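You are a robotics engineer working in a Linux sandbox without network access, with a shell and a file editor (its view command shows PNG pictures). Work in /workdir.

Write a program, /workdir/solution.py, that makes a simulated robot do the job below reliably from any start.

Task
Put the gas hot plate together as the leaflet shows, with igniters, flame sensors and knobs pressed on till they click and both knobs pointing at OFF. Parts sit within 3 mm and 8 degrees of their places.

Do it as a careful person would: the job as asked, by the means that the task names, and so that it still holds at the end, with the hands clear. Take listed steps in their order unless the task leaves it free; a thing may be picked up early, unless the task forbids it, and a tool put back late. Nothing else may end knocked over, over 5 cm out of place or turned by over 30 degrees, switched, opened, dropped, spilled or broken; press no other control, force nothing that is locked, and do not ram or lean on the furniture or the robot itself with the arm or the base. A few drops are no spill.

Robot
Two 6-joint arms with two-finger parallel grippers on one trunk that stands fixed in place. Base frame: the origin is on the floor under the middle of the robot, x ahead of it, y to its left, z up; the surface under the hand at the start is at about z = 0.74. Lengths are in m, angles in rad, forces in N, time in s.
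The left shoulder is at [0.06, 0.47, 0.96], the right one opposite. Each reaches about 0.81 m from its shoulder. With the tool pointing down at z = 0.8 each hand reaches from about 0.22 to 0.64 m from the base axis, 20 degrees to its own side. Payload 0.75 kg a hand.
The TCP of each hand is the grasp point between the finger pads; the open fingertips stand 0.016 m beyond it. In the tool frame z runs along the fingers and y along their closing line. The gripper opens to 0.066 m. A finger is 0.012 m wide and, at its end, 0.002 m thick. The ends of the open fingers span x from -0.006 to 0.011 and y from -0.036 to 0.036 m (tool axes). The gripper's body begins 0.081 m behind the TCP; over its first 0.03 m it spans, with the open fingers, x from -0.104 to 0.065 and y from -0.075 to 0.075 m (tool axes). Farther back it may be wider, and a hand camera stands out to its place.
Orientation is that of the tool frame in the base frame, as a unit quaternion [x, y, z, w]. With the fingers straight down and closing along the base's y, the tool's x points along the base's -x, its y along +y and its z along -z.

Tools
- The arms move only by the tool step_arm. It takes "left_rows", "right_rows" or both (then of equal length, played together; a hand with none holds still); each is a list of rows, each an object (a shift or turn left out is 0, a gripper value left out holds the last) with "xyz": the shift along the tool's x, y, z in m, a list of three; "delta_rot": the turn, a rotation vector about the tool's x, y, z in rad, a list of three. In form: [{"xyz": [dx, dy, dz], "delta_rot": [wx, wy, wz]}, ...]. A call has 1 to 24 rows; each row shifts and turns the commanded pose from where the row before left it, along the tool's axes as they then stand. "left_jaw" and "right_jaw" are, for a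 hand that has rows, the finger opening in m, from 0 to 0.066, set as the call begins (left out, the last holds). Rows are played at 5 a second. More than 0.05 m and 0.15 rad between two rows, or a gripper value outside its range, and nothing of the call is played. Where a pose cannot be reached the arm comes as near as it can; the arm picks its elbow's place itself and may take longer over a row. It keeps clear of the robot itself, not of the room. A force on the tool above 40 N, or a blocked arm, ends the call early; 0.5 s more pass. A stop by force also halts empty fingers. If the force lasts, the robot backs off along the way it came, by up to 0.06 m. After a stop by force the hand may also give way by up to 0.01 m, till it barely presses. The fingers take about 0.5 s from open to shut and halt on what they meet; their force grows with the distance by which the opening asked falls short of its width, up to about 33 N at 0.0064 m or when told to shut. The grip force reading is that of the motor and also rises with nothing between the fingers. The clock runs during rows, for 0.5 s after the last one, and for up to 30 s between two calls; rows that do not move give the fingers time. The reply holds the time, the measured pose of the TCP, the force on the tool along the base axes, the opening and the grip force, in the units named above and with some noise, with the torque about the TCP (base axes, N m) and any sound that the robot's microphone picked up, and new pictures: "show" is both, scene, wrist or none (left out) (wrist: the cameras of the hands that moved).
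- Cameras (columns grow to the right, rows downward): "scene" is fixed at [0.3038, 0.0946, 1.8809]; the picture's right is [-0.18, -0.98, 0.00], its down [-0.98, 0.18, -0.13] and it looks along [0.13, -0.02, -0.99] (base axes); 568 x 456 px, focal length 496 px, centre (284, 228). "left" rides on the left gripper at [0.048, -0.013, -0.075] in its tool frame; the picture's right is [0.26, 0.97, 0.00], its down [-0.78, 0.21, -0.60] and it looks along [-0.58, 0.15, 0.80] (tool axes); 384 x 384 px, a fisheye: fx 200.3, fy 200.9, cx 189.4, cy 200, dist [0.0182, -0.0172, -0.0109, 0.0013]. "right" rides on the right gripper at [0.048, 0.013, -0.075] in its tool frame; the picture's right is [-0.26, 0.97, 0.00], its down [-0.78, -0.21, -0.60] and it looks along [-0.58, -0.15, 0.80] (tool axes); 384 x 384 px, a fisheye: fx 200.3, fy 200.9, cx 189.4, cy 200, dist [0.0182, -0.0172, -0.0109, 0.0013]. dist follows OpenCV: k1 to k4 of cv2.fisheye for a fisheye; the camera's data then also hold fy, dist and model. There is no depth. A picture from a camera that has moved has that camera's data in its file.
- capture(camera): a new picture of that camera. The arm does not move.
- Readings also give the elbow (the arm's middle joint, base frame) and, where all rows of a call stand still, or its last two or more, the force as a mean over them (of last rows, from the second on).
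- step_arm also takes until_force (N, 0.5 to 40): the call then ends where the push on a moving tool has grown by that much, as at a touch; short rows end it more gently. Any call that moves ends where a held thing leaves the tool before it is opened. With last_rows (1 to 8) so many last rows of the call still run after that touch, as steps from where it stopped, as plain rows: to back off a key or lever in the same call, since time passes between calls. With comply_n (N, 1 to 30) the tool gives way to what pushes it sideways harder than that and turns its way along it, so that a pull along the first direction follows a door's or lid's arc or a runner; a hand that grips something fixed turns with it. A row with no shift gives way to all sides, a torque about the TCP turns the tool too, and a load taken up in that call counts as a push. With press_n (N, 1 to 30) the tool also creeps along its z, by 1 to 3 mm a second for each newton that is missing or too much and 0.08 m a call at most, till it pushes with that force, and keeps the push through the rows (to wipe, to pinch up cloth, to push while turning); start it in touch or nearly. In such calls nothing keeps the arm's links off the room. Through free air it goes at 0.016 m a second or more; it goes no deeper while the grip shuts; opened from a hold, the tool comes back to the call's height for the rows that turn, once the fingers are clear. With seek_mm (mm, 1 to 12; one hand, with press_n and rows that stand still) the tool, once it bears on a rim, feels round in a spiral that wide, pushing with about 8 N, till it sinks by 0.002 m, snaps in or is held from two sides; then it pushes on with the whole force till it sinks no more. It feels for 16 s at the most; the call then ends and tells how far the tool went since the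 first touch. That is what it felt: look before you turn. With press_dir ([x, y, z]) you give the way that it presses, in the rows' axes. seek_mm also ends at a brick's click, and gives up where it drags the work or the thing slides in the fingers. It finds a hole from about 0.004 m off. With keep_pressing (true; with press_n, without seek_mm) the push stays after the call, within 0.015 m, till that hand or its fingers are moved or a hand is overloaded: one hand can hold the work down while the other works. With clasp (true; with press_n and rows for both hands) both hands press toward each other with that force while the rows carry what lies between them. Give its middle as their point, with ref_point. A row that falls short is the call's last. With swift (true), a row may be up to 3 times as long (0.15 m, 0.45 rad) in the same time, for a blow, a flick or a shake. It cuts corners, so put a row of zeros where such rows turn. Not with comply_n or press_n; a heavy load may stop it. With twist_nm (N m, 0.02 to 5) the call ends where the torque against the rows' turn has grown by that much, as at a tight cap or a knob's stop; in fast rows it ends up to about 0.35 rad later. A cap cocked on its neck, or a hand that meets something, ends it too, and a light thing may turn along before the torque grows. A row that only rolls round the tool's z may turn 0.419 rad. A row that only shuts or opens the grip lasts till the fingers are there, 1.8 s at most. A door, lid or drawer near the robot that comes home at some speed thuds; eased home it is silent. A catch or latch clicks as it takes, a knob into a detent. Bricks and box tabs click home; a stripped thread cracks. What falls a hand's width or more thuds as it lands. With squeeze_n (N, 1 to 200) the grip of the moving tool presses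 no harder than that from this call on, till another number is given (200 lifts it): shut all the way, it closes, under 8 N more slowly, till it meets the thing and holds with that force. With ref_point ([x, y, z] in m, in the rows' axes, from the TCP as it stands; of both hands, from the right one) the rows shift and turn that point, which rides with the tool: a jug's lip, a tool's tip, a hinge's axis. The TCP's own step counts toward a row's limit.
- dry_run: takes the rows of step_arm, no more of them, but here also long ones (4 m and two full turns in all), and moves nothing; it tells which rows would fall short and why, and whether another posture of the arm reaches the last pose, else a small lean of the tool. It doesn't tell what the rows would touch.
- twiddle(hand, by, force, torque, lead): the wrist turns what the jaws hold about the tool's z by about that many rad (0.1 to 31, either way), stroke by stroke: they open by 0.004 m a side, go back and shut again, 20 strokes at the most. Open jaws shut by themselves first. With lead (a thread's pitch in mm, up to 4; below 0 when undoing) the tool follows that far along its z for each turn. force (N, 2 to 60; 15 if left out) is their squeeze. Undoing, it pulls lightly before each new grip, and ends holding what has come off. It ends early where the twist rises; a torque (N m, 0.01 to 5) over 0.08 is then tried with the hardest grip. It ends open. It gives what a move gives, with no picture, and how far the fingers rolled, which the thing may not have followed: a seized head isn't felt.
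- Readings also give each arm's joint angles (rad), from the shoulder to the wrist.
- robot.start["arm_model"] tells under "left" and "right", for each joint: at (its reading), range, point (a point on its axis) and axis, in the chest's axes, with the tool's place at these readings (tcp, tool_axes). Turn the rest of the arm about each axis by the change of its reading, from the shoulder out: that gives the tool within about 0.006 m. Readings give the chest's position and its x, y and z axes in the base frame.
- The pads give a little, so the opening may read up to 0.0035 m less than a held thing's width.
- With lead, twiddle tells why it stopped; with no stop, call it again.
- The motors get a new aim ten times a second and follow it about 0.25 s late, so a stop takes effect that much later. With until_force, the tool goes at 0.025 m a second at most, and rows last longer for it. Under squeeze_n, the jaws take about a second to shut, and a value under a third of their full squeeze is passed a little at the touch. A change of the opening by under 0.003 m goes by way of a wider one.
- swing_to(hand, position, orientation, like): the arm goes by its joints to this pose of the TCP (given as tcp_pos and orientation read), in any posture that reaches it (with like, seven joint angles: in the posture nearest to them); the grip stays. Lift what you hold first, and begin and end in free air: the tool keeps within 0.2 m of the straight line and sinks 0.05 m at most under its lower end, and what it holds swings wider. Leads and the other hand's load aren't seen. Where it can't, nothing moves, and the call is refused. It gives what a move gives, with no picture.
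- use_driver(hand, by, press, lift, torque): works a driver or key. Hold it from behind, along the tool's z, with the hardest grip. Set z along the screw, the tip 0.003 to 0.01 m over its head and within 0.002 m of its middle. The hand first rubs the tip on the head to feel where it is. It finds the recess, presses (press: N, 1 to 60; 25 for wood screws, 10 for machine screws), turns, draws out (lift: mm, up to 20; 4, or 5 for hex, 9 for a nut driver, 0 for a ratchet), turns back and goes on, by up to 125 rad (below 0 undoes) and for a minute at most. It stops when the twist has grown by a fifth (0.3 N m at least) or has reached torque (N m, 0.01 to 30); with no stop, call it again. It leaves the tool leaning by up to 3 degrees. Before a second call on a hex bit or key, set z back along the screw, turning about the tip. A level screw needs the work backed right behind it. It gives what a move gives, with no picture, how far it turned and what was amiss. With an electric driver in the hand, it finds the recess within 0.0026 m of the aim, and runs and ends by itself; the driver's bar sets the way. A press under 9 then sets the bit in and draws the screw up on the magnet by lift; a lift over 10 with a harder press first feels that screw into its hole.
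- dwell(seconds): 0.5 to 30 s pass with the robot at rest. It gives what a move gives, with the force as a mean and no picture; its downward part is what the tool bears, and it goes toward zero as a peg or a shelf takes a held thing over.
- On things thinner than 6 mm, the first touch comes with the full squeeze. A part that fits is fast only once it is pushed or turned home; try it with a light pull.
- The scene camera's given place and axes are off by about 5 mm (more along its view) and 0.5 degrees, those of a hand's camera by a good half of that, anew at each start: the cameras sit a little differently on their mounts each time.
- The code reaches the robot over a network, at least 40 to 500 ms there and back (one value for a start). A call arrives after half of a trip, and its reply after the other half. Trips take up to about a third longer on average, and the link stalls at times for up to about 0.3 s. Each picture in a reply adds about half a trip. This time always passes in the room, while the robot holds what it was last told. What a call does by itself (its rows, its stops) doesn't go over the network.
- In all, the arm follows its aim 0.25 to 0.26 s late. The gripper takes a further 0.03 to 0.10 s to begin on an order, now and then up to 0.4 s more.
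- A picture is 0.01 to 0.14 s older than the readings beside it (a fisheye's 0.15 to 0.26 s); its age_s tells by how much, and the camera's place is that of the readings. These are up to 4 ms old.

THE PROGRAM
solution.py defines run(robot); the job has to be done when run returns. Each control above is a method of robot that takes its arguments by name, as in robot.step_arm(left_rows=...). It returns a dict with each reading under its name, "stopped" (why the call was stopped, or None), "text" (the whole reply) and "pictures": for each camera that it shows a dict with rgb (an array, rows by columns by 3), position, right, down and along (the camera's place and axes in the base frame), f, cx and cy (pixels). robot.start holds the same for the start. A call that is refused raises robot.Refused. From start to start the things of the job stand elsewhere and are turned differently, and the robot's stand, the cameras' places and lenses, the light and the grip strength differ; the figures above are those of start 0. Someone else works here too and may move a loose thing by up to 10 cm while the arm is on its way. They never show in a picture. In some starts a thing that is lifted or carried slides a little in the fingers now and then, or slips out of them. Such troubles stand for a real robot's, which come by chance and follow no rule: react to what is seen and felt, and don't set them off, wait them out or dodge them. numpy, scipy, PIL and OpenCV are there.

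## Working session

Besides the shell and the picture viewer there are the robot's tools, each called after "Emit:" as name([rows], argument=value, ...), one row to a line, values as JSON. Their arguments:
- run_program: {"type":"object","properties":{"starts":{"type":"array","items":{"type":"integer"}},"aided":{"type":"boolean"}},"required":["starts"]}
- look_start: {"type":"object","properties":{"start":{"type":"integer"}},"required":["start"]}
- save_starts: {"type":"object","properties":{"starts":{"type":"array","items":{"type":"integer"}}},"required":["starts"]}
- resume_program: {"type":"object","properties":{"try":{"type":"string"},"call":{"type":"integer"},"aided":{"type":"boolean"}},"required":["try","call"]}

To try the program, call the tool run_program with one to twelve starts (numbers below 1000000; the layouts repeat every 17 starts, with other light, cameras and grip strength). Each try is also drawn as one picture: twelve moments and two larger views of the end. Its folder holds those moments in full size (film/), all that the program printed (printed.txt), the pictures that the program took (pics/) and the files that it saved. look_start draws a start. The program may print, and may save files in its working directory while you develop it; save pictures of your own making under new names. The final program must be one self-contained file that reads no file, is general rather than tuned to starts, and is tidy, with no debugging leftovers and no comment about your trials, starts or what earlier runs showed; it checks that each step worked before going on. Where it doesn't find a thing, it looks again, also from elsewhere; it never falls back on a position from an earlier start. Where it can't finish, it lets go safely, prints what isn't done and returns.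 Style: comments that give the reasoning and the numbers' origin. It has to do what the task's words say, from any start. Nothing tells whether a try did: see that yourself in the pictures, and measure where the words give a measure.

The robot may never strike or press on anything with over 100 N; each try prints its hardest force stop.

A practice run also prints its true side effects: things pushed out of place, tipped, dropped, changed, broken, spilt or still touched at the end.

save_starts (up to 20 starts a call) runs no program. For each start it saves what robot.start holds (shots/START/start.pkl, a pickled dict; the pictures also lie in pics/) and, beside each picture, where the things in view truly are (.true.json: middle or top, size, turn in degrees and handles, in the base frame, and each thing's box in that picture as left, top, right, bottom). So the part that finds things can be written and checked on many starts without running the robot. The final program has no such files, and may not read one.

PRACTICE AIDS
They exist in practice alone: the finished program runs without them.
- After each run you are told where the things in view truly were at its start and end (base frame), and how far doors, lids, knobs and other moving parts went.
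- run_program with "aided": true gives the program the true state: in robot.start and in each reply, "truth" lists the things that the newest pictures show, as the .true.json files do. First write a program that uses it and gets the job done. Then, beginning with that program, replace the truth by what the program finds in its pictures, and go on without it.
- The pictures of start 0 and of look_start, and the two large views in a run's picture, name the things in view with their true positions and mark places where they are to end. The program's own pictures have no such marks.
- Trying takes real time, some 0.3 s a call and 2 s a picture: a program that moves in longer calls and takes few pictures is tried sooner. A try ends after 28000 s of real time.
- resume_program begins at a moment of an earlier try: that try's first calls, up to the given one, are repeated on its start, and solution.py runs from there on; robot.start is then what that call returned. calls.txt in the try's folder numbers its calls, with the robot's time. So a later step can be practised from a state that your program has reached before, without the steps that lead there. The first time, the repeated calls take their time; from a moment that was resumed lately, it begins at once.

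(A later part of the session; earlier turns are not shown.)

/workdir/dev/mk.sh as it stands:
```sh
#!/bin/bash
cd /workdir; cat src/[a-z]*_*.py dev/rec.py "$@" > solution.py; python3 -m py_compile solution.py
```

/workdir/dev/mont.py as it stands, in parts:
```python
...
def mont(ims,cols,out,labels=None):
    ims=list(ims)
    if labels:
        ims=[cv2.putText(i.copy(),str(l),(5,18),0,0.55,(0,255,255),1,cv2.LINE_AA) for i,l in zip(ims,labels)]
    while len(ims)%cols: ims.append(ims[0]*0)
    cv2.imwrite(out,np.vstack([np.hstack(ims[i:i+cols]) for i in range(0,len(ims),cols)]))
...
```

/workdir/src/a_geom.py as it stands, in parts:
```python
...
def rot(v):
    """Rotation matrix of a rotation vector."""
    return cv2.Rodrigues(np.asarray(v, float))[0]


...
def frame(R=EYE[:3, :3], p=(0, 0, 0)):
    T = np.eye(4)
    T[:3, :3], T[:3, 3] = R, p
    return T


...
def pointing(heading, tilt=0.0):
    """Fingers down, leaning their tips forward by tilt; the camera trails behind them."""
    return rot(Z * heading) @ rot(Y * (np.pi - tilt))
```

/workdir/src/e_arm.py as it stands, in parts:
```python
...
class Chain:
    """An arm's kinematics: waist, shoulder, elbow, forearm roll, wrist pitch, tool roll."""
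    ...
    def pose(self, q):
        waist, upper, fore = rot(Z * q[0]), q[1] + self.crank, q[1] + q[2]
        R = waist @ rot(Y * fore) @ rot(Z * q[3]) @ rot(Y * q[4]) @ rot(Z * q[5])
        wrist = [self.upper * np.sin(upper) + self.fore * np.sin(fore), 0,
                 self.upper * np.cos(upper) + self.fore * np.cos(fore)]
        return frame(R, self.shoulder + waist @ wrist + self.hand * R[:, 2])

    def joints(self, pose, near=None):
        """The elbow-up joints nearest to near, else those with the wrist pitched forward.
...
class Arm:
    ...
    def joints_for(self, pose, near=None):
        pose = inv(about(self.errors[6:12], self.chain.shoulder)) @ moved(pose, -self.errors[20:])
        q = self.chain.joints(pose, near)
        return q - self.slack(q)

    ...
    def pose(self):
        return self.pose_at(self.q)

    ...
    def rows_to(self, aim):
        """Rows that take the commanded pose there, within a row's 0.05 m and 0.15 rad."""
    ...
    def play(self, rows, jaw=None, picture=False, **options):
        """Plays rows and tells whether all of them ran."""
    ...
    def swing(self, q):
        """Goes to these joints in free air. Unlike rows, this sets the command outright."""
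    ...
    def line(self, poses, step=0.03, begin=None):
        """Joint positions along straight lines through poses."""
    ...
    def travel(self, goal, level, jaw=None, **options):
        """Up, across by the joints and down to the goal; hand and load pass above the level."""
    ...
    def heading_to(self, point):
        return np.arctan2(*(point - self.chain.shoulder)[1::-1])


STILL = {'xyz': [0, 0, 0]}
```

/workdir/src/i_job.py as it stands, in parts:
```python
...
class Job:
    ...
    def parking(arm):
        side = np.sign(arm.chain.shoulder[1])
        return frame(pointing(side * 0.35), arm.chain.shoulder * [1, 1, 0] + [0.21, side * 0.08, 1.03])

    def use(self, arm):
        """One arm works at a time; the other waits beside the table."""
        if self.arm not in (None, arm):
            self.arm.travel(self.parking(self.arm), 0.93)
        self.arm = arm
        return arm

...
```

```bash
cd /workdir && cat runs/013_start2/trace.txt | cut -c1-200
```

```text
4   travel left True [-1.  -0.6 -0.3]
5   travel left True [-0.8 -0.3 -1.3]
6   travel left True [ 0.2 -0.2  0.2]
7   travel left True [1.1 2.3 0.5]
8   travel left True [-2.2 -1.9  0.5]
9   travel left True [1.6 1.7 1.1]
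9   look@4 0.90 - 
9   look@5 0.87 0.71 
9   look@6 0.89 0.56 
9   look@7 0.77 0.62 
9   look@8 - 0.90 
9   look@9 0.89 0.81 
10   travel left True [-0.9 -2.5 -1.3]
11   travel right True [ 0.  -0.3 -0.9]
12   travel right True [-1.5  1.7 -1.9]
13   travel right True [0.5 1.3 0.7]
14   travel right True [0.7 0.  1.4]
15   travel right True [-1.  -0.1  1.6]
16   travel right True [ 0.4  0.  -1. ]
16   look@11 0.89 - 
16   look@12 0.89 0.68 
16   look@13 0.85 0.74 
16   look@14 - 0.85 
16   look@15 - 0.86 
16   look@16 0.84 0.82 
16 found e head[-88 174   9]0 l head[-112 -159   14]31 grate[ 162 -322   28]0 grate[ 81 286  26]0 p ring[ -89 -283    5]1 p ring[-120  285   10]5 ge cap[-94 -63   6]0 ll cap[-140   70    7]0 knob[-128
16 === mount igniter 95 cpu 36 clock 55.4
16 route igniter left tilt 20 0.2  q [-1.1  0.8  1.3  0.4  0.8 -1.3]
17   travel right True [0.4 1.4 1.1]
19   travel left True [-1.1 -1.4 -1.1]
19   look@19 0.79 - 
19   spot igniter q0.95 m12 lean 0 [-2.2  0.7 -0.1 -0.  -0.2 -0. ]
23   ease 4 True [-1.1  1.2 -0.4]
23   look@23 0.77 - 
26   ease 3 True [ 0.  -1.3 -0.1]
28   look@28 0.79 - grip [-0.  -0.  -0.1  0.   0.2 -0. ] n1 q0.86 w8.3
29   travel left True [ 0.2  1.5 -0.8]
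29   look@29 0.88 - grip [ 0.   0.  -0.1  0.2 -0.1 -0. ] n2 q0.59 w8.3 miss [ 1.5  1.8 27.7 -0.1 -0.4 -0. ]
33   ease 4 True [-0.9  0.4 -2.5]
33   look@33 0.89 - grip [ 0.   0.  -0.   0.2 -0.3 -0. ] n3 q0.58 w8.3 miss [-1.   0.2  7.7  0.1  0.1 -0. ]
37   ease 4 True [-0.4  0.7  0.2]
37   look@37 0.89 - grip [ 0.1  0.1 -0.   0.3 -0.5 -0. ] n4 q0.50 w8.3 miss [-0.5  0.9 11.6  0.1  0.1  0. ]
39   ease 2 True [0.2 0.1 0.4]
39   look@39 0.89 - grip [ 0.1  0.1 -0.   0.2 -0.3 -0. ] n5 q0.56 w8.3 miss [ 0.2 -0.1 11.5 -0.  -0.1 -0. ]
40   ! heard: snap
41   ! heard: pop
41   press 2 True [-0.8 -0.  -0.3] pushed [-0.3  0.1 -0.4] F [0.3, -0.5, 3.1] [-0.5, -0.2, -1.8]
41   look@41 0.85 - grip [-4.8 -0.3  0.3 -1.1 -4.3  0.4] n1 q0.41 w8.3 miss [ 4.2 -2.9  1.  -1.  -4.4  0. ]
42   ! heard: snap
43   ! heard: pop
43   press 10 True [ 2.4 -2.2  2.6] pushed [-0.4  0.8 -2.5] F [14.4, -14.0, 13.6] [0.0, 0.7, -3.4]
43   look@43 0.87 - grip [-4.5 -0.3 -0.3 -2.4 -2.4  0.8] n2 q0.55 w8.2 miss [ 2.1 -1.5  2.7  1.5  0.3  0. ]
45   look@45 0.87 - 
45   inspect igniter q0.93 [-0.9  0.1  1.9  1.1  0.  -0. ]
45 === mount igniter -95 cpu 40 clock 145.4
45 route igniter right tilt 10 0.1  q [ 1.   0.5  1.9  0.1  0.6 -0.4]
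46   travel left True [ 0.4 -0.5 -1.1]
47   travel right True [ 0.2 -1.4 -0.2]
47   look@47 0.96 0.59 
47   spot igniter q0.94 m10 lean 0 [ 1.6 -1.9 -0.5  0.2 -0.1  0. ]
50   ease 3 True [-0.3 -0.3 -0.8]
50   look@50 - 0.75 
53   ease 3 True [-0.   0.6 -0.3]
55   look@55 - - grip [ 0.2 -0.1 -0.6  0.  -0.4 -0. ] n1 q0.89 w8.2
56   travel right True [ 0.3 -1.  -2.8]
56   look@56 0.88 - grip [ 0.2 -0.1 -0.6  0.2 -0.6 -0. ] n2 q0.74 w8.2 miss [ 0.1 -1.1 25.5 -0.3 -0.  -0. ]
60   ease 4 True [-1.2  0.1 -2.1]
60   look@60 0.85 - grip [ 0.3 -0.1 -0.5  0.3 -1.  -0. ] n3 q0.72 w8.2 miss [-1.3 -0.2  8.7 -0.2 -0.2  0. ]
64   ease 4 True [-0.5 -2.1 -3.1]
64   look@64 0.86 - grip [ 0.3 -0.1 -0.4  0.7 -1.4 -0. ] n4 q0.84 w8.2 miss [-0.5 -1.9  7.7 -0.4 -0.5  0. ]
68   ease 4 True [0.2 0.3 0.2]
68   look@68 0.85 - grip [ 0.3 -0.  -0.5  0.7 -0.9 -0. ] n5 q0.88 w8.2 miss [ 0.3  0.3 11.2 -0.2  0.4 -0. ]
69   ! heard: snap
70   ! heard: pop
70   press 2 True [ 0.4 -0.6 -0.1] pushed [ 0.  -0.1 -0.4] F [6.0, 4.1, 1.4] [2.1, 2.1, -2.5]
70   look@70 0.84 - grip [ 0.3  0.  -0.5  0.9 -1.  -0.1] n6 q0.69 w8.2 miss [ 0.5 -0.6 -0.5  0.  -0.3 -0. ]
71   ! heard: snap
72   ! heard: pop
72   press 10 True [ 0.7 -1.1  1.6] pushed [-0.6  0.3 -2.7] F [10.4, 6.3, 7.8] [1.1, 1.7, -3.3]
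72   look@72 0.85 - grip [ 0.2 -0.1 -0.5  0.7 -1.5 -0.1] n7 q0.81 w8.2 miss [ 0.8 -0.7  1.4  0.9 -0.4  0. ]
74   look@74 0.85 - 
74   inspect igniter q0.98 [ 0.4  0.   1.5  0.4 -0.5 -0. ]
74 === mount flame sensor 95 cpu 44 clock 207.5
74 route flame sensor left tilt 20 0.6  q [-0.6  0.5  2.   0.6  0.6 -1.8]
75   travel right True [-0.   0.9  0.2]
76   travel left True [-1.2  0.7  0.6]
76   look@76 - 0.83 
76   spot flame sensor q0.63 m4 lean 0 [-0.9  1.   0.2  0.1 -0.1  0. ]
80   ease 4 True [ 0.3 -0.2  0.3]
80   look@80 - 0.82 
81   ease 1 True [ 0.1 -0.2  0.3]
83   look@83 - - grip [ 0.6 -0.   0.6 -0.1 -0.2  0. ] n1 q0.68 w8.3
84   travel left True [ 1.   3.  -2.9]
84   look@84 0.76 - grip [ 0.7  0.1  0.8 -0.3 -2.1  0. ] n2 q0.75 w8.3 miss [ 1.3  2.6 26.  -0.6 -1.6 -0. ]
87   ease 3 True [ 0.1 -0.2  0.6]
87   look@87 0.74 - grip [ 0.9  0.1  0.9 -0.4 -2.7  0. ] n3 q0.74 w8.3 miss [-0.2  0.4 10.1  0.  -0.6 -0. ]
89   press 2 True [0.5 0.1 3.1] pushed [ 0.  -0.2 -2.4] F [-4.3, 3.7, 1.2] [0.9, -1.9, -4.3]
89   look@89 0.75 - grip [ 0.9  0.1  0.9 -0.4 -2.8  0. ] n4 q0.80 w8.3 miss [ 1.  -0.2  2.8 -0.2 -0.   0. ]
90   ! heard: snap
91   ! heard: pop
91   press 10 True [1.3 0.1 0.7] pushed [-0.3 -0.5 -2.6] F [15.3, -12.1, 11.0] [5.9, -4.5, -2.7]
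91   look@91 0.72 - grip [ 0.9  0.   0.9 -0.5 -2.8  0.1] n5 q0.76 w8.5 miss [ 1.1 -0.2  0.6 -0.3 -0.2  0. ]
93   look@93 0.82 - 
93   inspect flame sensor q0.61 [ 1.4 -0.3  0.4 -0.1 -2.5  0. ]
93 === mount flame sensor -95 cpu 47 clock 255.5
93 route flame sensor right tilt 10 0.1  q [ 0.1  0.5  2.  -0.1  0.5  0.4]
95   travel left True [-0.  -0.4  1. ]
96   travel right True [-1.7 -0.8  1.3]
96   look@96 - 0.93 
96   spot flame sensor q0.56 m2 lean 0 [-0.8  0.1  0.1  0.2  0.1  0. ]
99   ease 3 True [-0.3  0.3 -0.3]
99   look@99 - 0.93 
100   ease 1 True [ 0.4 -0.3  0.3]
102   look@102 - - grip [ 0.5 -0.3 -0.  -0.  -0.5 -0. ] n1 q0.66 w8.5
103   travel right True [-0.5 -0.3 -1.7]
103   look@103 0.84 - grip [ 0.5 -0.2  0.2  0.5 -1.8 -0. ] n2 q0.73 w8.5 miss [ 0.1 -1.2 27.8 -0.1 -1.  -0. ]
107   ease 4 True [-0.6 -0.2 -0.2]
107   look@107 0.84 - grip [ 0.6 -0.2  0.3  0.8 -1.7 -0.1] n3 q0.72 w8.5 miss [-1.2 -0.2  9.5 -0.2  0.3  0. ]
111   ease 4 True [-1.3 -1.4 -1.8]
111   look@111 0.87 - grip [ 0.6 -0.1  0.4  0.9 -1.4 -0.1] n4 q0.72 w8.5 miss [-1.6 -1.4  9.5 -0.5  0.7  0. ]
113   ease 2 True [-0.3 -0.3  0.9]
113   look@113 0.84 - grip [ 0.6 -0.1  0.4  0.9 -1.2 -0.1] n5 q0.73 w8.5 miss [-0.4 -0.2 11.4 -0.1  0.4  0. ]
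115   press 2 True [3.4 0.9 7.3] pushed [-1.3 -0.6 -2.9] F [1.4, 0.3, 7.8] [1.7, 1.2, -1.7]
115   look@115 0.86 - grip [ 0.6 -0.1  0.3  1.1 -0.5 -0.1] n6 q0.61 w8.5 miss [ 3.1  0.9  7.2 -0.1 -0.2  0. ]
115   MISHAP it caught on a rim
117   travel right True [ 2.1 -0.1 -0.8]
117   look@117 0.86 - grip [ 0.6 -0.1  0.1  1.4  0.7 -0.1] n7 q0.66 w8.5 miss [ 2.9 -0.1 28.2 -0.6  0.7  0. ]
121   ease 4 True [-0. -1. -1.]
121   look@121 0.83 - grip [ 0.5 -0.2 -0.2  1.1  2.8 -0.1] n8 q0.64 w8.5 miss [-0.6 -1.4 10.  -0.7  1.8  0. ]
123   ease 2 True [ 0.1 -0.3 -0.3]
123   look@123 0.84 - grip [ 0.5 -0.1 -0.2  1.1  2.8 -0.1] n9 q0.65 w8.5 miss [ 0.1 -0.4 10.7 -0.   0.2  0. ]
125   press 2 True [ 0.8 -0.6  2.1] pushed [-0.7 -0.2 -2.4] F [1.0, 0.4, 3.0] [-4.1, -1.9, -3.1]
125   look@125 0.81 - grip [ 0.5 -0.1 -0.2  1.1  3.1 -0.1] n10 q0.75 w8.5 miss [ 0.8 -0.2  1.9  0.1  0.2  0. ]
126   ! heard: snap
127   ! heard: pop
127   press 10 True [ 0.6 -0.1  0.1] pushed [-0.4  0.3 -2. ] F [12.5, 7.0, 14.3] [-3.6, -2.2, -3.4]
127   look@127 0.79 - grip [ 0.5 -0.1 -0.2  1.5  2.9 -0.1] n11 q0.67 w8.5 miss [ 0.6  0.1 -0.  -0.  -0.2  0. ]
129   look@129 0.85 - 
129   inspect flame sensor q0.62 [ 0.5 -0.4  0.2 -0.5 -0.8  0. ]
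129 === mount drip ring 95 cpu 52 clock 331.4
129 route drip ring left tilt 0 1.0  q [-0.4  0.4  2.1 -0.3  0.6  0.3]
130   travel right True [1.1 0.3 0.5]
131   travel left True [-0.  -0.7  2. ]
131   look@131 - 0.87 
131   spot drip ring q0.85 m79 lean 1 [-0.1 -1.2 -2.7 -5.7  0.7 -0.1]
135   ease 4 True [-0.3  0.2 -1.3]
135   look@135 - 0.83 
138   ease 3 True [-0.   0.3 -0.3]
140   look@140 - 0.73 grip [-4.7  0.5  0.1  0.4 -0.  -3.4] n1 q0.49 w1.8
141   travel left True [-1.1  1.5 -3.3]
141   look@141 0.54 - grip [-4.5  0.8  0.9  0.9  0.9 -3.9] n2 q0.51 w1.8 miss [-1.5  1.3 51.1 -0.2  1.4  0. ]
145   ease 4 True [ 0.7 -0.8  2.6]
145   look@145 0.60 - grip [-4.4  0.9  1.3  1.3  1.5 -4.1] n3 q0.52 w1.8 miss [ 0.8 -0.7 39.6 -0.   0.4  0. ]
148   ease 3 True [ 0.1 -0.1  0. ]
148   look@148 0.58 - grip [-4.5  1.   1.7  1.7  2.5 -4.1] n4 q0.55 w1.8 miss [-0.2 -0.1 38.4 -0.3  1.  -0. ]
152   ease 4 True [-0.9 -0.3 -1.4]
152   look@152 0.61 - grip [-4.3  1.   1.9  1.9  2.9 -4.2] n5 q0.62 w1.8 miss [-0.6 -0.3  7.4 -0.   0.6 -0. ]
154   press 2 True [ 0.1 -1.   3. ] pushed [-1.4  0.9 -2.9] F [1.8, -2.1, 7.3] [5.8, -3.9, -2.9]
154   look@154 0.58 - grip [-4.3  1.   2.3  2.2  3.4 -4.3] n6 q0.62 w1.8 miss [ 0.3 -1.2  3.2 -0.7  0.3 -0. ]
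156   look@156 0.67 - 
156   inspect drip ring q0.80 [ 0.  -1.8  2.   2.7 -0.7  0. ]
156 === mount drip ring -95 cpu 58 clock 390.8
156 route drip ring right tilt 0 2.0  q [ 0.1  0.4  2.2  0.4  0.6 -0.5]
157   travel left True [0.9 0.7 1.4]
158   travel right True [ 1.3 -0.2  1.7]
158   look@158 - 0.91 
158   spot drip ring q0.78 m66 lean 1 [-1.3  3.1  1.6  0.1 -0.6  0. ]
160   ease 2 True [-0.9  0.2 -0.6]
160   look@160 - 0.91 
163   ease 3 True [-0.1 -0.8 -0.3]
165   look@165 0.69 0.90 grip [-0.2  0.4  0.2  0.2  0.3 -0.4] n1 q0.38 w1.8
166   travel right True [-1.5 -2.7 -2.4]
166   look@166 0.52 - grip [ 1.  -0.1  0.5  2.3  3.3 -1.4] n1 q0.43 w1.8 miss [-4.4 -4.5 49.4 -3.1  2.  -0. ]
170   ease 4 True [-0.8 -0.6 -1.1]
170   look@170 0.57 - grip [ 1.  -0.2  0.5  2.2  3.5 -1.4] n2 q0.41 w1.8 miss [-0.5 -0.5 36.7  0.   0.2 -0. ]
174   ease 4 True [1.3 0.7 1.6]
174   look@174 0.59 - grip [-0.  -0.6 -4.9  2.4  4.4 -1.3] n1 q0.56 w1.8 miss [ 2.2 -1.  15.5 -0.3  0.7  0. ]
178   ease 4 True [-0.6  0.5 -0.6]
178   look@178 0.54 - grip [-0.2 -0.7 -5.   2.3  4.9 -1.3] n2 q0.51 w1.8 miss [-0.6  0.2  9.   0.2  0.5 -0. ]
180   press 2 True [1.4 0.4 6.3] pushed [ 0.1  0.2 -1.3] F [3.8, 1.0, 12.2] [-0.6, 1.3, -4.0]
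180   look@180 0.55 - grip [-0.2 -0.6 -5.2  2.3  5.1 -1.3] n3 q0.49 w1.8 miss [ 1.6  0.9  6.6  0.3 -0.1 -0. ]
180   MISHAP it caught on a rim
181   MISHAP it sits badly in the fingers
182   MISHAP it sits badly in the fingers
183   MISHAP it sits badly in the fingers
184   MISHAP the drip ring is not on
184 end cpu 63
```

View /workdir/runs/013_start2/film.png

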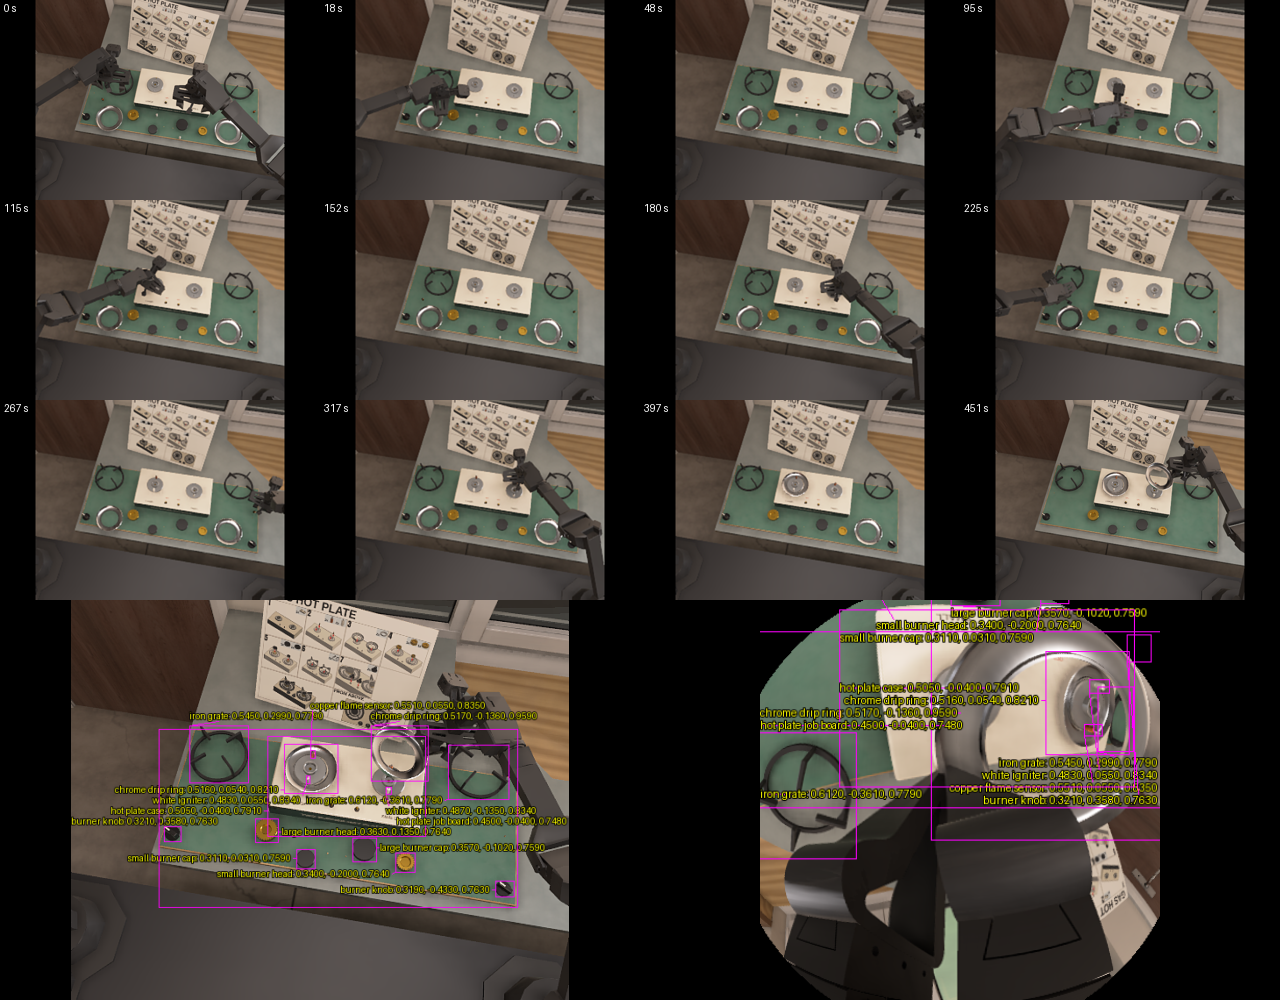

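```bash
cd /workdir && cat >> dev/load.py <<'EOF'
class R_: pass
def loadrun(run):
    d=glob.glob(f'/workdir/runs/{run}*')[0];start,log,notes=pickle.load(open(d+'/log.pkl','rb'));return d,start,log,notes
def motions(run):
    """per call: side, commanded joints per row, joints before, joints after, kw"""
    d,start,log,notes=loadrun(run);out=[];aim={};q={}
    ch={h:Chain(start,h) for h in ('left','right')}
    def read(rep,h):
        T=frame(Rotation.from_quat(rep[h+'_orientation']).as_matrix(),rep[h+'_tcp_pos']);return T,ch[h].joints(T,np.array(rep[h+'_joint angles'])[Chain.REAL]*ch[h].signs)
    for i,(name,kw,rep,_) in enumerate(log):
        if name=='swing_to': h=kw['hand'];aim[h]=frame(Rotation.from_quat(kw['orientation']).as_matrix(),kw['position']);q[h]=read(rep,h)[1]
        if name=='step_arm':
            h='left' if 'left_rows' in kw else 'right';C=[ch[h].joints(aim[h],q[h])]
            for r in kw[h+'_rows']:
                aim[h]=aim[h]@frame(rot(r.get('delta_rot',[0,0,0])),r['xyz']);C.append(ch[h].joints(aim[h],C[-1]))
            T,qq=read(rep,h);out.append((i+1,h,np.array(C),q[h],qq,rep,ch[h]));q[h]=qq
            if rep['stopped']: aim[h]=T
    return out
EOF
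cat > tmp/t.py <<'EOF'
exec(open('/workdir/dev/load.py').read())
np.set_printoptions(precision=1,floatmode='fixed',sign=' ')
f=lambda v:' '.join('%5.1f'%x for x in np.clip(v*1e3,-99,99))
last=0
for i,h,C,q0,q1,rep,ch in motions('013_start2'):
    if 56<=i<=68 or 103<=i<=113 or 19<=i<=26: print(i,h[0],len(C)-1,'%.1fs'%(rep['clock']-last),'dcmd',f(C[-1]-C[0]),'| dq',f(q1-q0),'| err',f(q1-C[-1]))
    last=rep['clock']
EOF
python3 tmp/t.py
```

```text
19 l 1 1.1s dcmd   0.0   0.0   0.0   0.0   0.0   0.0 | dq  -0.4   1.6  -0.5   0.9   0.7   1.1 | err  -0.9   5.4   0.0  -0.6   4.9  -1.9
20 l 6 2.6s dcmd  -0.2  41.4  26.4  22.7 -59.2 -34.3 | dq  -0.4  41.9  25.2  20.9 -64.3 -31.6 | err  -1.2   5.9  -1.2  -2.4  -0.2   0.8
21 l 3 1.5s dcmd   0.6 -12.8   0.6   0.1   9.4   0.5 | dq  -0.2   0.2   1.3  -2.4   5.4   1.9 | err  -2.0  18.9  -0.5  -4.9  -4.2   2.3
22 l 3 1.5s dcmd   1.0 -14.9  -1.8   1.7   0.7  -1.4 | dq  -0.1  -0.0  -1.1   3.2  10.5  -0.1 | err  -3.1  33.8   0.2  -3.4   5.6   3.7
23 l 1 1.1s dcmd   0.0   0.0   0.0   0.0   0.0   0.0 | dq   0.2  -0.2  -0.3  -0.2   0.5   0.5 | err  -2.9  33.6  -0.1  -3.6   6.1   4.2
24 l 4 2.1s dcmd   1.4  55.4   4.9  11.2 -36.3 -18.5 | dq   0.3  26.1   8.0  16.7 -44.2 -24.9 | err  -4.0   4.4   3.0   1.9  -1.8  -2.3
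25 l 3 1.4s dcmd   1.1   1.8 -15.3  -4.4   1.7   7.7 | dq   1.5   4.0  -3.8  -4.7   4.3   5.2 | err  -3.6   6.6  14.5   1.7   0.8  -4.7
26 l 3 1.5s dcmd   0.0 -16.8  -0.1  -0.6   0.7   0.2 | dq   1.3  -0.1  -3.7  -9.1  -1.5   7.4 | err  -2.3  23.3  10.9  -6.8  -1.4   2.5
56 r 14 4.0s dcmd -99.0  99.0 -99.0 -99.0  99.0  99.0 | dq -99.0  99.0 -99.0 -99.0  99.0  99.0 | err   1.2  10.4  -1.0  -0.4   4.1  -2.1
57 r 4 2.3s dcmd  -0.3  20.6  17.4   4.4 -39.3   0.9 | dq  -0.4  18.7  10.6   0.9 -33.1   1.9 | err   1.1   8.5  -7.9  -3.9  10.3  -1.1
58 r 3 1.4s dcmd   0.7   0.4   4.6   1.5  -4.1   0.7 | dq  -0.4   0.4   3.7   1.8  -5.2  -0.8 | err  -0.1   8.4  -8.8  -3.6   9.2  -2.6
59 r 3 1.5s dcmd   1.0   0.2   2.1  -0.5  -0.4   1.3 | dq   3.5   2.5   4.4  -2.4  -1.0   4.9 | err   2.5  10.8  -6.5  -5.5   8.6   1.0
60 r 1 1.1s dcmd   0.0   0.0   0.0   0.0   0.0   0.0 | dq  -0.0  -0.4   2.2  -0.1  -1.8   0.2 | err   2.5  10.4  -4.3  -5.6   6.9   1.2
61 r 3 1.9s dcmd  -2.9   0.8 -21.6   6.2  13.4 -11.5 | dq  -1.9  -1.1 -11.6  10.7  14.1  -5.8 | err   3.5   8.5   5.7  -1.1   7.6   6.8
62 r 3 1.5s dcmd  -1.1   1.1  10.0  -3.8  -8.2  -0.4 | dq  -3.6   2.3  -1.1   1.7  -7.0  -2.0 | err   1.0   9.7  -5.4   4.4   8.8   5.3
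63 r 3 1.5s dcmd   1.8  -7.6   7.3  -4.0   1.7   2.9 | dq   0.1  -1.4  11.3  -7.7  -5.6  -1.8 | err  -0.6  15.9  -1.3   0.7   1.5   0.6
64 r 1 1.1s dcmd   0.0   0.0   0.0   0.0   0.0   0.0 | dq   0.3   1.3   2.0  -0.9  -0.5   0.8 | err  -0.3  17.2   0.7  -0.1   1.0   1.5
65 r 3 1.9s dcmd  -3.7  10.0 -21.6  15.1  12.8  -9.9 | dq  -0.1  -0.5  -8.3  12.0   9.3  -4.2 | err   3.3   6.7  14.0  -3.3  -2.5   7.1
66 r 3 1.5s dcmd  -1.8   1.7  -5.2   1.2   4.0  -2.2 | dq  -0.5   1.6  -8.7   0.5   7.0  -1.2 | err   4.6   6.6  10.6  -4.0   0.5   8.0
67 r 3 1.5s dcmd  -1.4   0.5   4.8   0.9  -2.2  -1.3 | dq  -1.6  -0.3   1.6   0.9  -4.2  -1.8 | err   4.4   5.8   7.4  -3.9  -1.5   7.5
68 r 1 1.0s dcmd   0.0   0.0   0.0   0.0   0.0   0.0 | dq   0.5   0.4   0.3  -2.1   0.4   1.4 | err   4.9   6.2   7.7  -6.0  -1.1   9.0
103 r 19 5.1s dcmd  99.0  99.0 -99.0  32.0  99.0 -37.6 | dq  99.0  99.0 -99.0  38.5  99.0 -45.8 | err  -0.5   4.3   2.0   6.5   5.3  -6.6
104 r 5 2.6s dcmd  -5.2  34.0 -18.1  16.9 -11.3 -15.5 | dq   0.6  34.8  -5.9   8.8 -17.7  -6.2 | err   5.3   5.1  14.1  -1.6  -1.1   2.8
105 r 3 1.5s dcmd  -2.7 -20.5  -1.0   2.9   8.6  -1.3 | dq  -2.4  -0.6  -0.8   1.4   3.2  -0.7 | err   5.5  25.0  14.3  -3.2  -6.4   3.3
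106 r 3 1.5s dcmd  -0.8 -12.6  -0.5   2.0   1.6  -0.8 | dq  -2.0  -1.3   1.5   7.2   3.0  -4.1 | err   4.3  36.2  16.3   2.1  -5.1  -0.0
107 r 1 1.1s dcmd   0.0   0.0   0.0   0.0   0.0   0.0 | dq  -0.2  -0.3  -0.8   0.1   1.1  -0.3 | err   4.1  35.9  15.5   2.1  -4.0  -0.3
108 r 3 2.0s dcmd  -1.0 -20.8   7.5  -1.8  -9.6   2.7 | dq  -0.7  -1.2  -6.4  -2.8   6.8   1.7 | err   4.4  55.6   1.6   1.1  12.3  -1.4
109 r 3 1.5s dcmd   0.2  -1.6  10.3   3.0  -8.4  -1.1 | dq  -0.3 -10.1  17.3   0.1 -23.5   0.3 | err   3.9  47.1   8.6  -1.8  -2.8   0.0
110 r 3 1.5s dcmd   0.6  51.0 -14.1   1.1  13.9  -2.0 | dq  -0.1   8.4  -4.8   1.7  16.1  -0.6 | err   3.3   4.4  17.9  -1.1  -0.5   1.4
111 r 1 1.1s dcmd   0.0   0.0   0.0   0.0   0.0   0.0 | dq   0.3  -0.6   1.1  -1.1  -2.2   0.7 | err   3.5   3.8  19.1  -2.2  -2.7   2.0
112 r 3 1.9s dcmd   0.4 -51.9  20.3  -0.9 -20.8   1.0 | dq  -0.1  -4.8   3.0   1.6  -8.1  -0.4 | err   3.1  50.9   1.7   0.2   9.9   0.7
113 r 1 1.1s dcmd   0.0   0.0   0.0   0.0   0.0   0.0 | dq  -0.3  -0.3  -0.8   0.1   1.1  -0.3 | err   2.8  50.6   0.9   0.3  11.0   0.4
```

```bash
cd /workdir && cat > dev/x4.py <<'EOF'
def main(robot):
    job=Job(robot);rig=job.rig
    for arm in rig.arms.values(): arm.swing(arm.joints_for(job.parking(arm)))
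    for arm in rig.arms.values():
        job.use(arm);p=np.array([.53,.09*np.sign(arm.chain.shoulder[1]),.90]);arm.travel(frame(pointing(arm.heading_to(p),.35),p),.9,rest=2)
        c=arm.chain.joints(arm.aim,arm.q)
        def go(d,rest=0):
            c[:]+=d;arm.play(arm.rows_to(arm.chain.pose(c))+[STILL]*rest)
        s=np.array([1,1,1,2,2,2.])*1e-3
        go(s*20);go(0);go(0);go(0)
        for k in range(10): go(s)
        go(0);go(0);go(-s*[0,30,5,0,0,0])
        for k in range(20): go(-s*[1,2,1,1,1,1])
        go(0);go(0);go(s*[0,30,5,0,0,0])
        for k in range(20): go(s*[1,2,1,1,1,1])
        for k in range(4): go(-s*[14,70,30,14,14,14]);go(0);go(0,8);go(s*[14,70,30,14,14,14]);go(0);go(0,8)
EOF
dev/mk.sh dev/x4.py
```

```text
(no output)
```

Emit:
run_program(starts=[2])

```text
start 2: the program ran to its end; ended at 233 s after 173 calls; force stops 0; side effects: none; picture: runs/014_start2/film.png
truly, at the start (base frame, m): chrome drip ring middle [0.331, 0.245, 0.759], turned 92.0 degrees; large burner head middle [0.363, 0.135, 0.764], turned -5.0 degrees; large burner cap middle [0.357, -0.102, 0.759], turned 41.0 degrees; iron grate middle [0.53, 0.246, 0.779], turned -90.0 degrees; chrome drip ring middle [0.36, -0.32, 0.759], turned -90.0 degrees; small burner head middle [0.34, -0.2, 0.764], turned -90.0 degrees; small burner cap middle [0.311, 0.031, 0.759], turned 167.0 degrees; iron grate middle [0.612, -0.361, 0.779], turned -169.0 degrees; white igniter middle [0.384, 0.024, 0.766], turned 172.0 degrees; copper flame sensor middle [0.421, 0.302, 0.766], turned -62.0 degrees; burner knob middle [0.321, 0.358, 0.763], turned -27.0 degrees; white igniter middle [0.293, -0.1, 0.766], turned 26.0 degrees; copper flame sensor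 middle [0.482, -0.441, 0.766], turned -63.0 degrees; burner knob middle [0.319, -0.433, 0.763], turned -30.0 degrees; hot plate case middle [0.505, -0.04, 0.791], turned -90.0 degrees; hot plate job board middle [0.45, -0.04, 0.748], turned -90.0 degrees
truly, at the end (base frame, m): chrome drip ring middle [0.331, 0.245, 0.759], turned 92.0 degrees; large burner head middle [0.363, 0.135, 0.764], turned -5.0 degrees; large burner cap middle [0.357, -0.102, 0.759], turned 41.0 degrees; iron grate middle [0.53, 0.246, 0.779], turned -90.0 degrees; chrome drip ring middle [0.36, -0.32, 0.759], turned -90.0 degrees; small burner head middle [0.34, -0.2, 0.764], turned -90.0 degrees; small burner cap middle [0.311, 0.031, 0.759], turned 167.0 degrees; iron grate middle [0.612, -0.361, 0.779], turned -169.0 degrees; white igniter middle [0.384, 0.024, 0.766], turned 172.0 degrees; copper flame sensor middle [0.421, 0.302, 0.766], turned -62.0 degrees; burner knob middle [0.321, 0.358, 0.763], turned -27.0 degrees; white igniter middle [0.293, -0.1, 0.766], turned 26.0 degrees; copper flame sensor middle [0.482, -0.441, 0.766], turned -63.0 degrees; hot plate case middle [0.505, -0.04, 0.791], turned -90.0 degrees; hot plate job board middle [0.45, -0.04, 0.748], turned -90.0 degrees; hot plate leaflet middle [0.801, 0.027, 0.873], turned -100.0 degrees
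```

```bash
cd /workdir && cat > tmp/t.py <<'EOF'
exec(open('/workdir/dev/load.py').read())
M=motions('014_start2');ims=[]
for side in ('left','right'):
    m=[x for x in M if x[1]==side][1:84];C=np.array([x[2][-1] for x in m]);Q=np.array([x[4] for x in m]);J=np.array([np.array(x[5][side+'_joint angles'])[Chain.REAL]*x[6].signs for x in m])
    for j in range(6):
        im=np.full((260,560,3),255,np.uint8);lo,hi=min(C[:,j].min(),Q[:,j].min()),max(C[:,j].max(),Q[:,j].max());y=lambda v:int(250-(v-lo)/(hi-lo)*240)
        for v in np.arange(lo,hi,.005): cv2.line(im,(0,y(v)),(560,y(v)),(230,230,230))
        for A,col in ((C,(0,0,0)),(Q,(0,0,255)),(J,(255,0,0))):
            for i in range(len(m)): cv2.circle(im,(10+int(i*6.5),y(A[i,j])),2 if A is not J else 1,col,-1)
        ims.append(im)
mont([ims[k] for j in range(3) for k in (j,j+3,j+6)]+[ims[k] for k in (9,10,11)],3,'tmp/a.png',['L0','L3','R0','L1','L4','R1','L2','L5','R2','R3','R4','R5'])
EOF
python3 tmp/t.py
```

```text
(no output)
```

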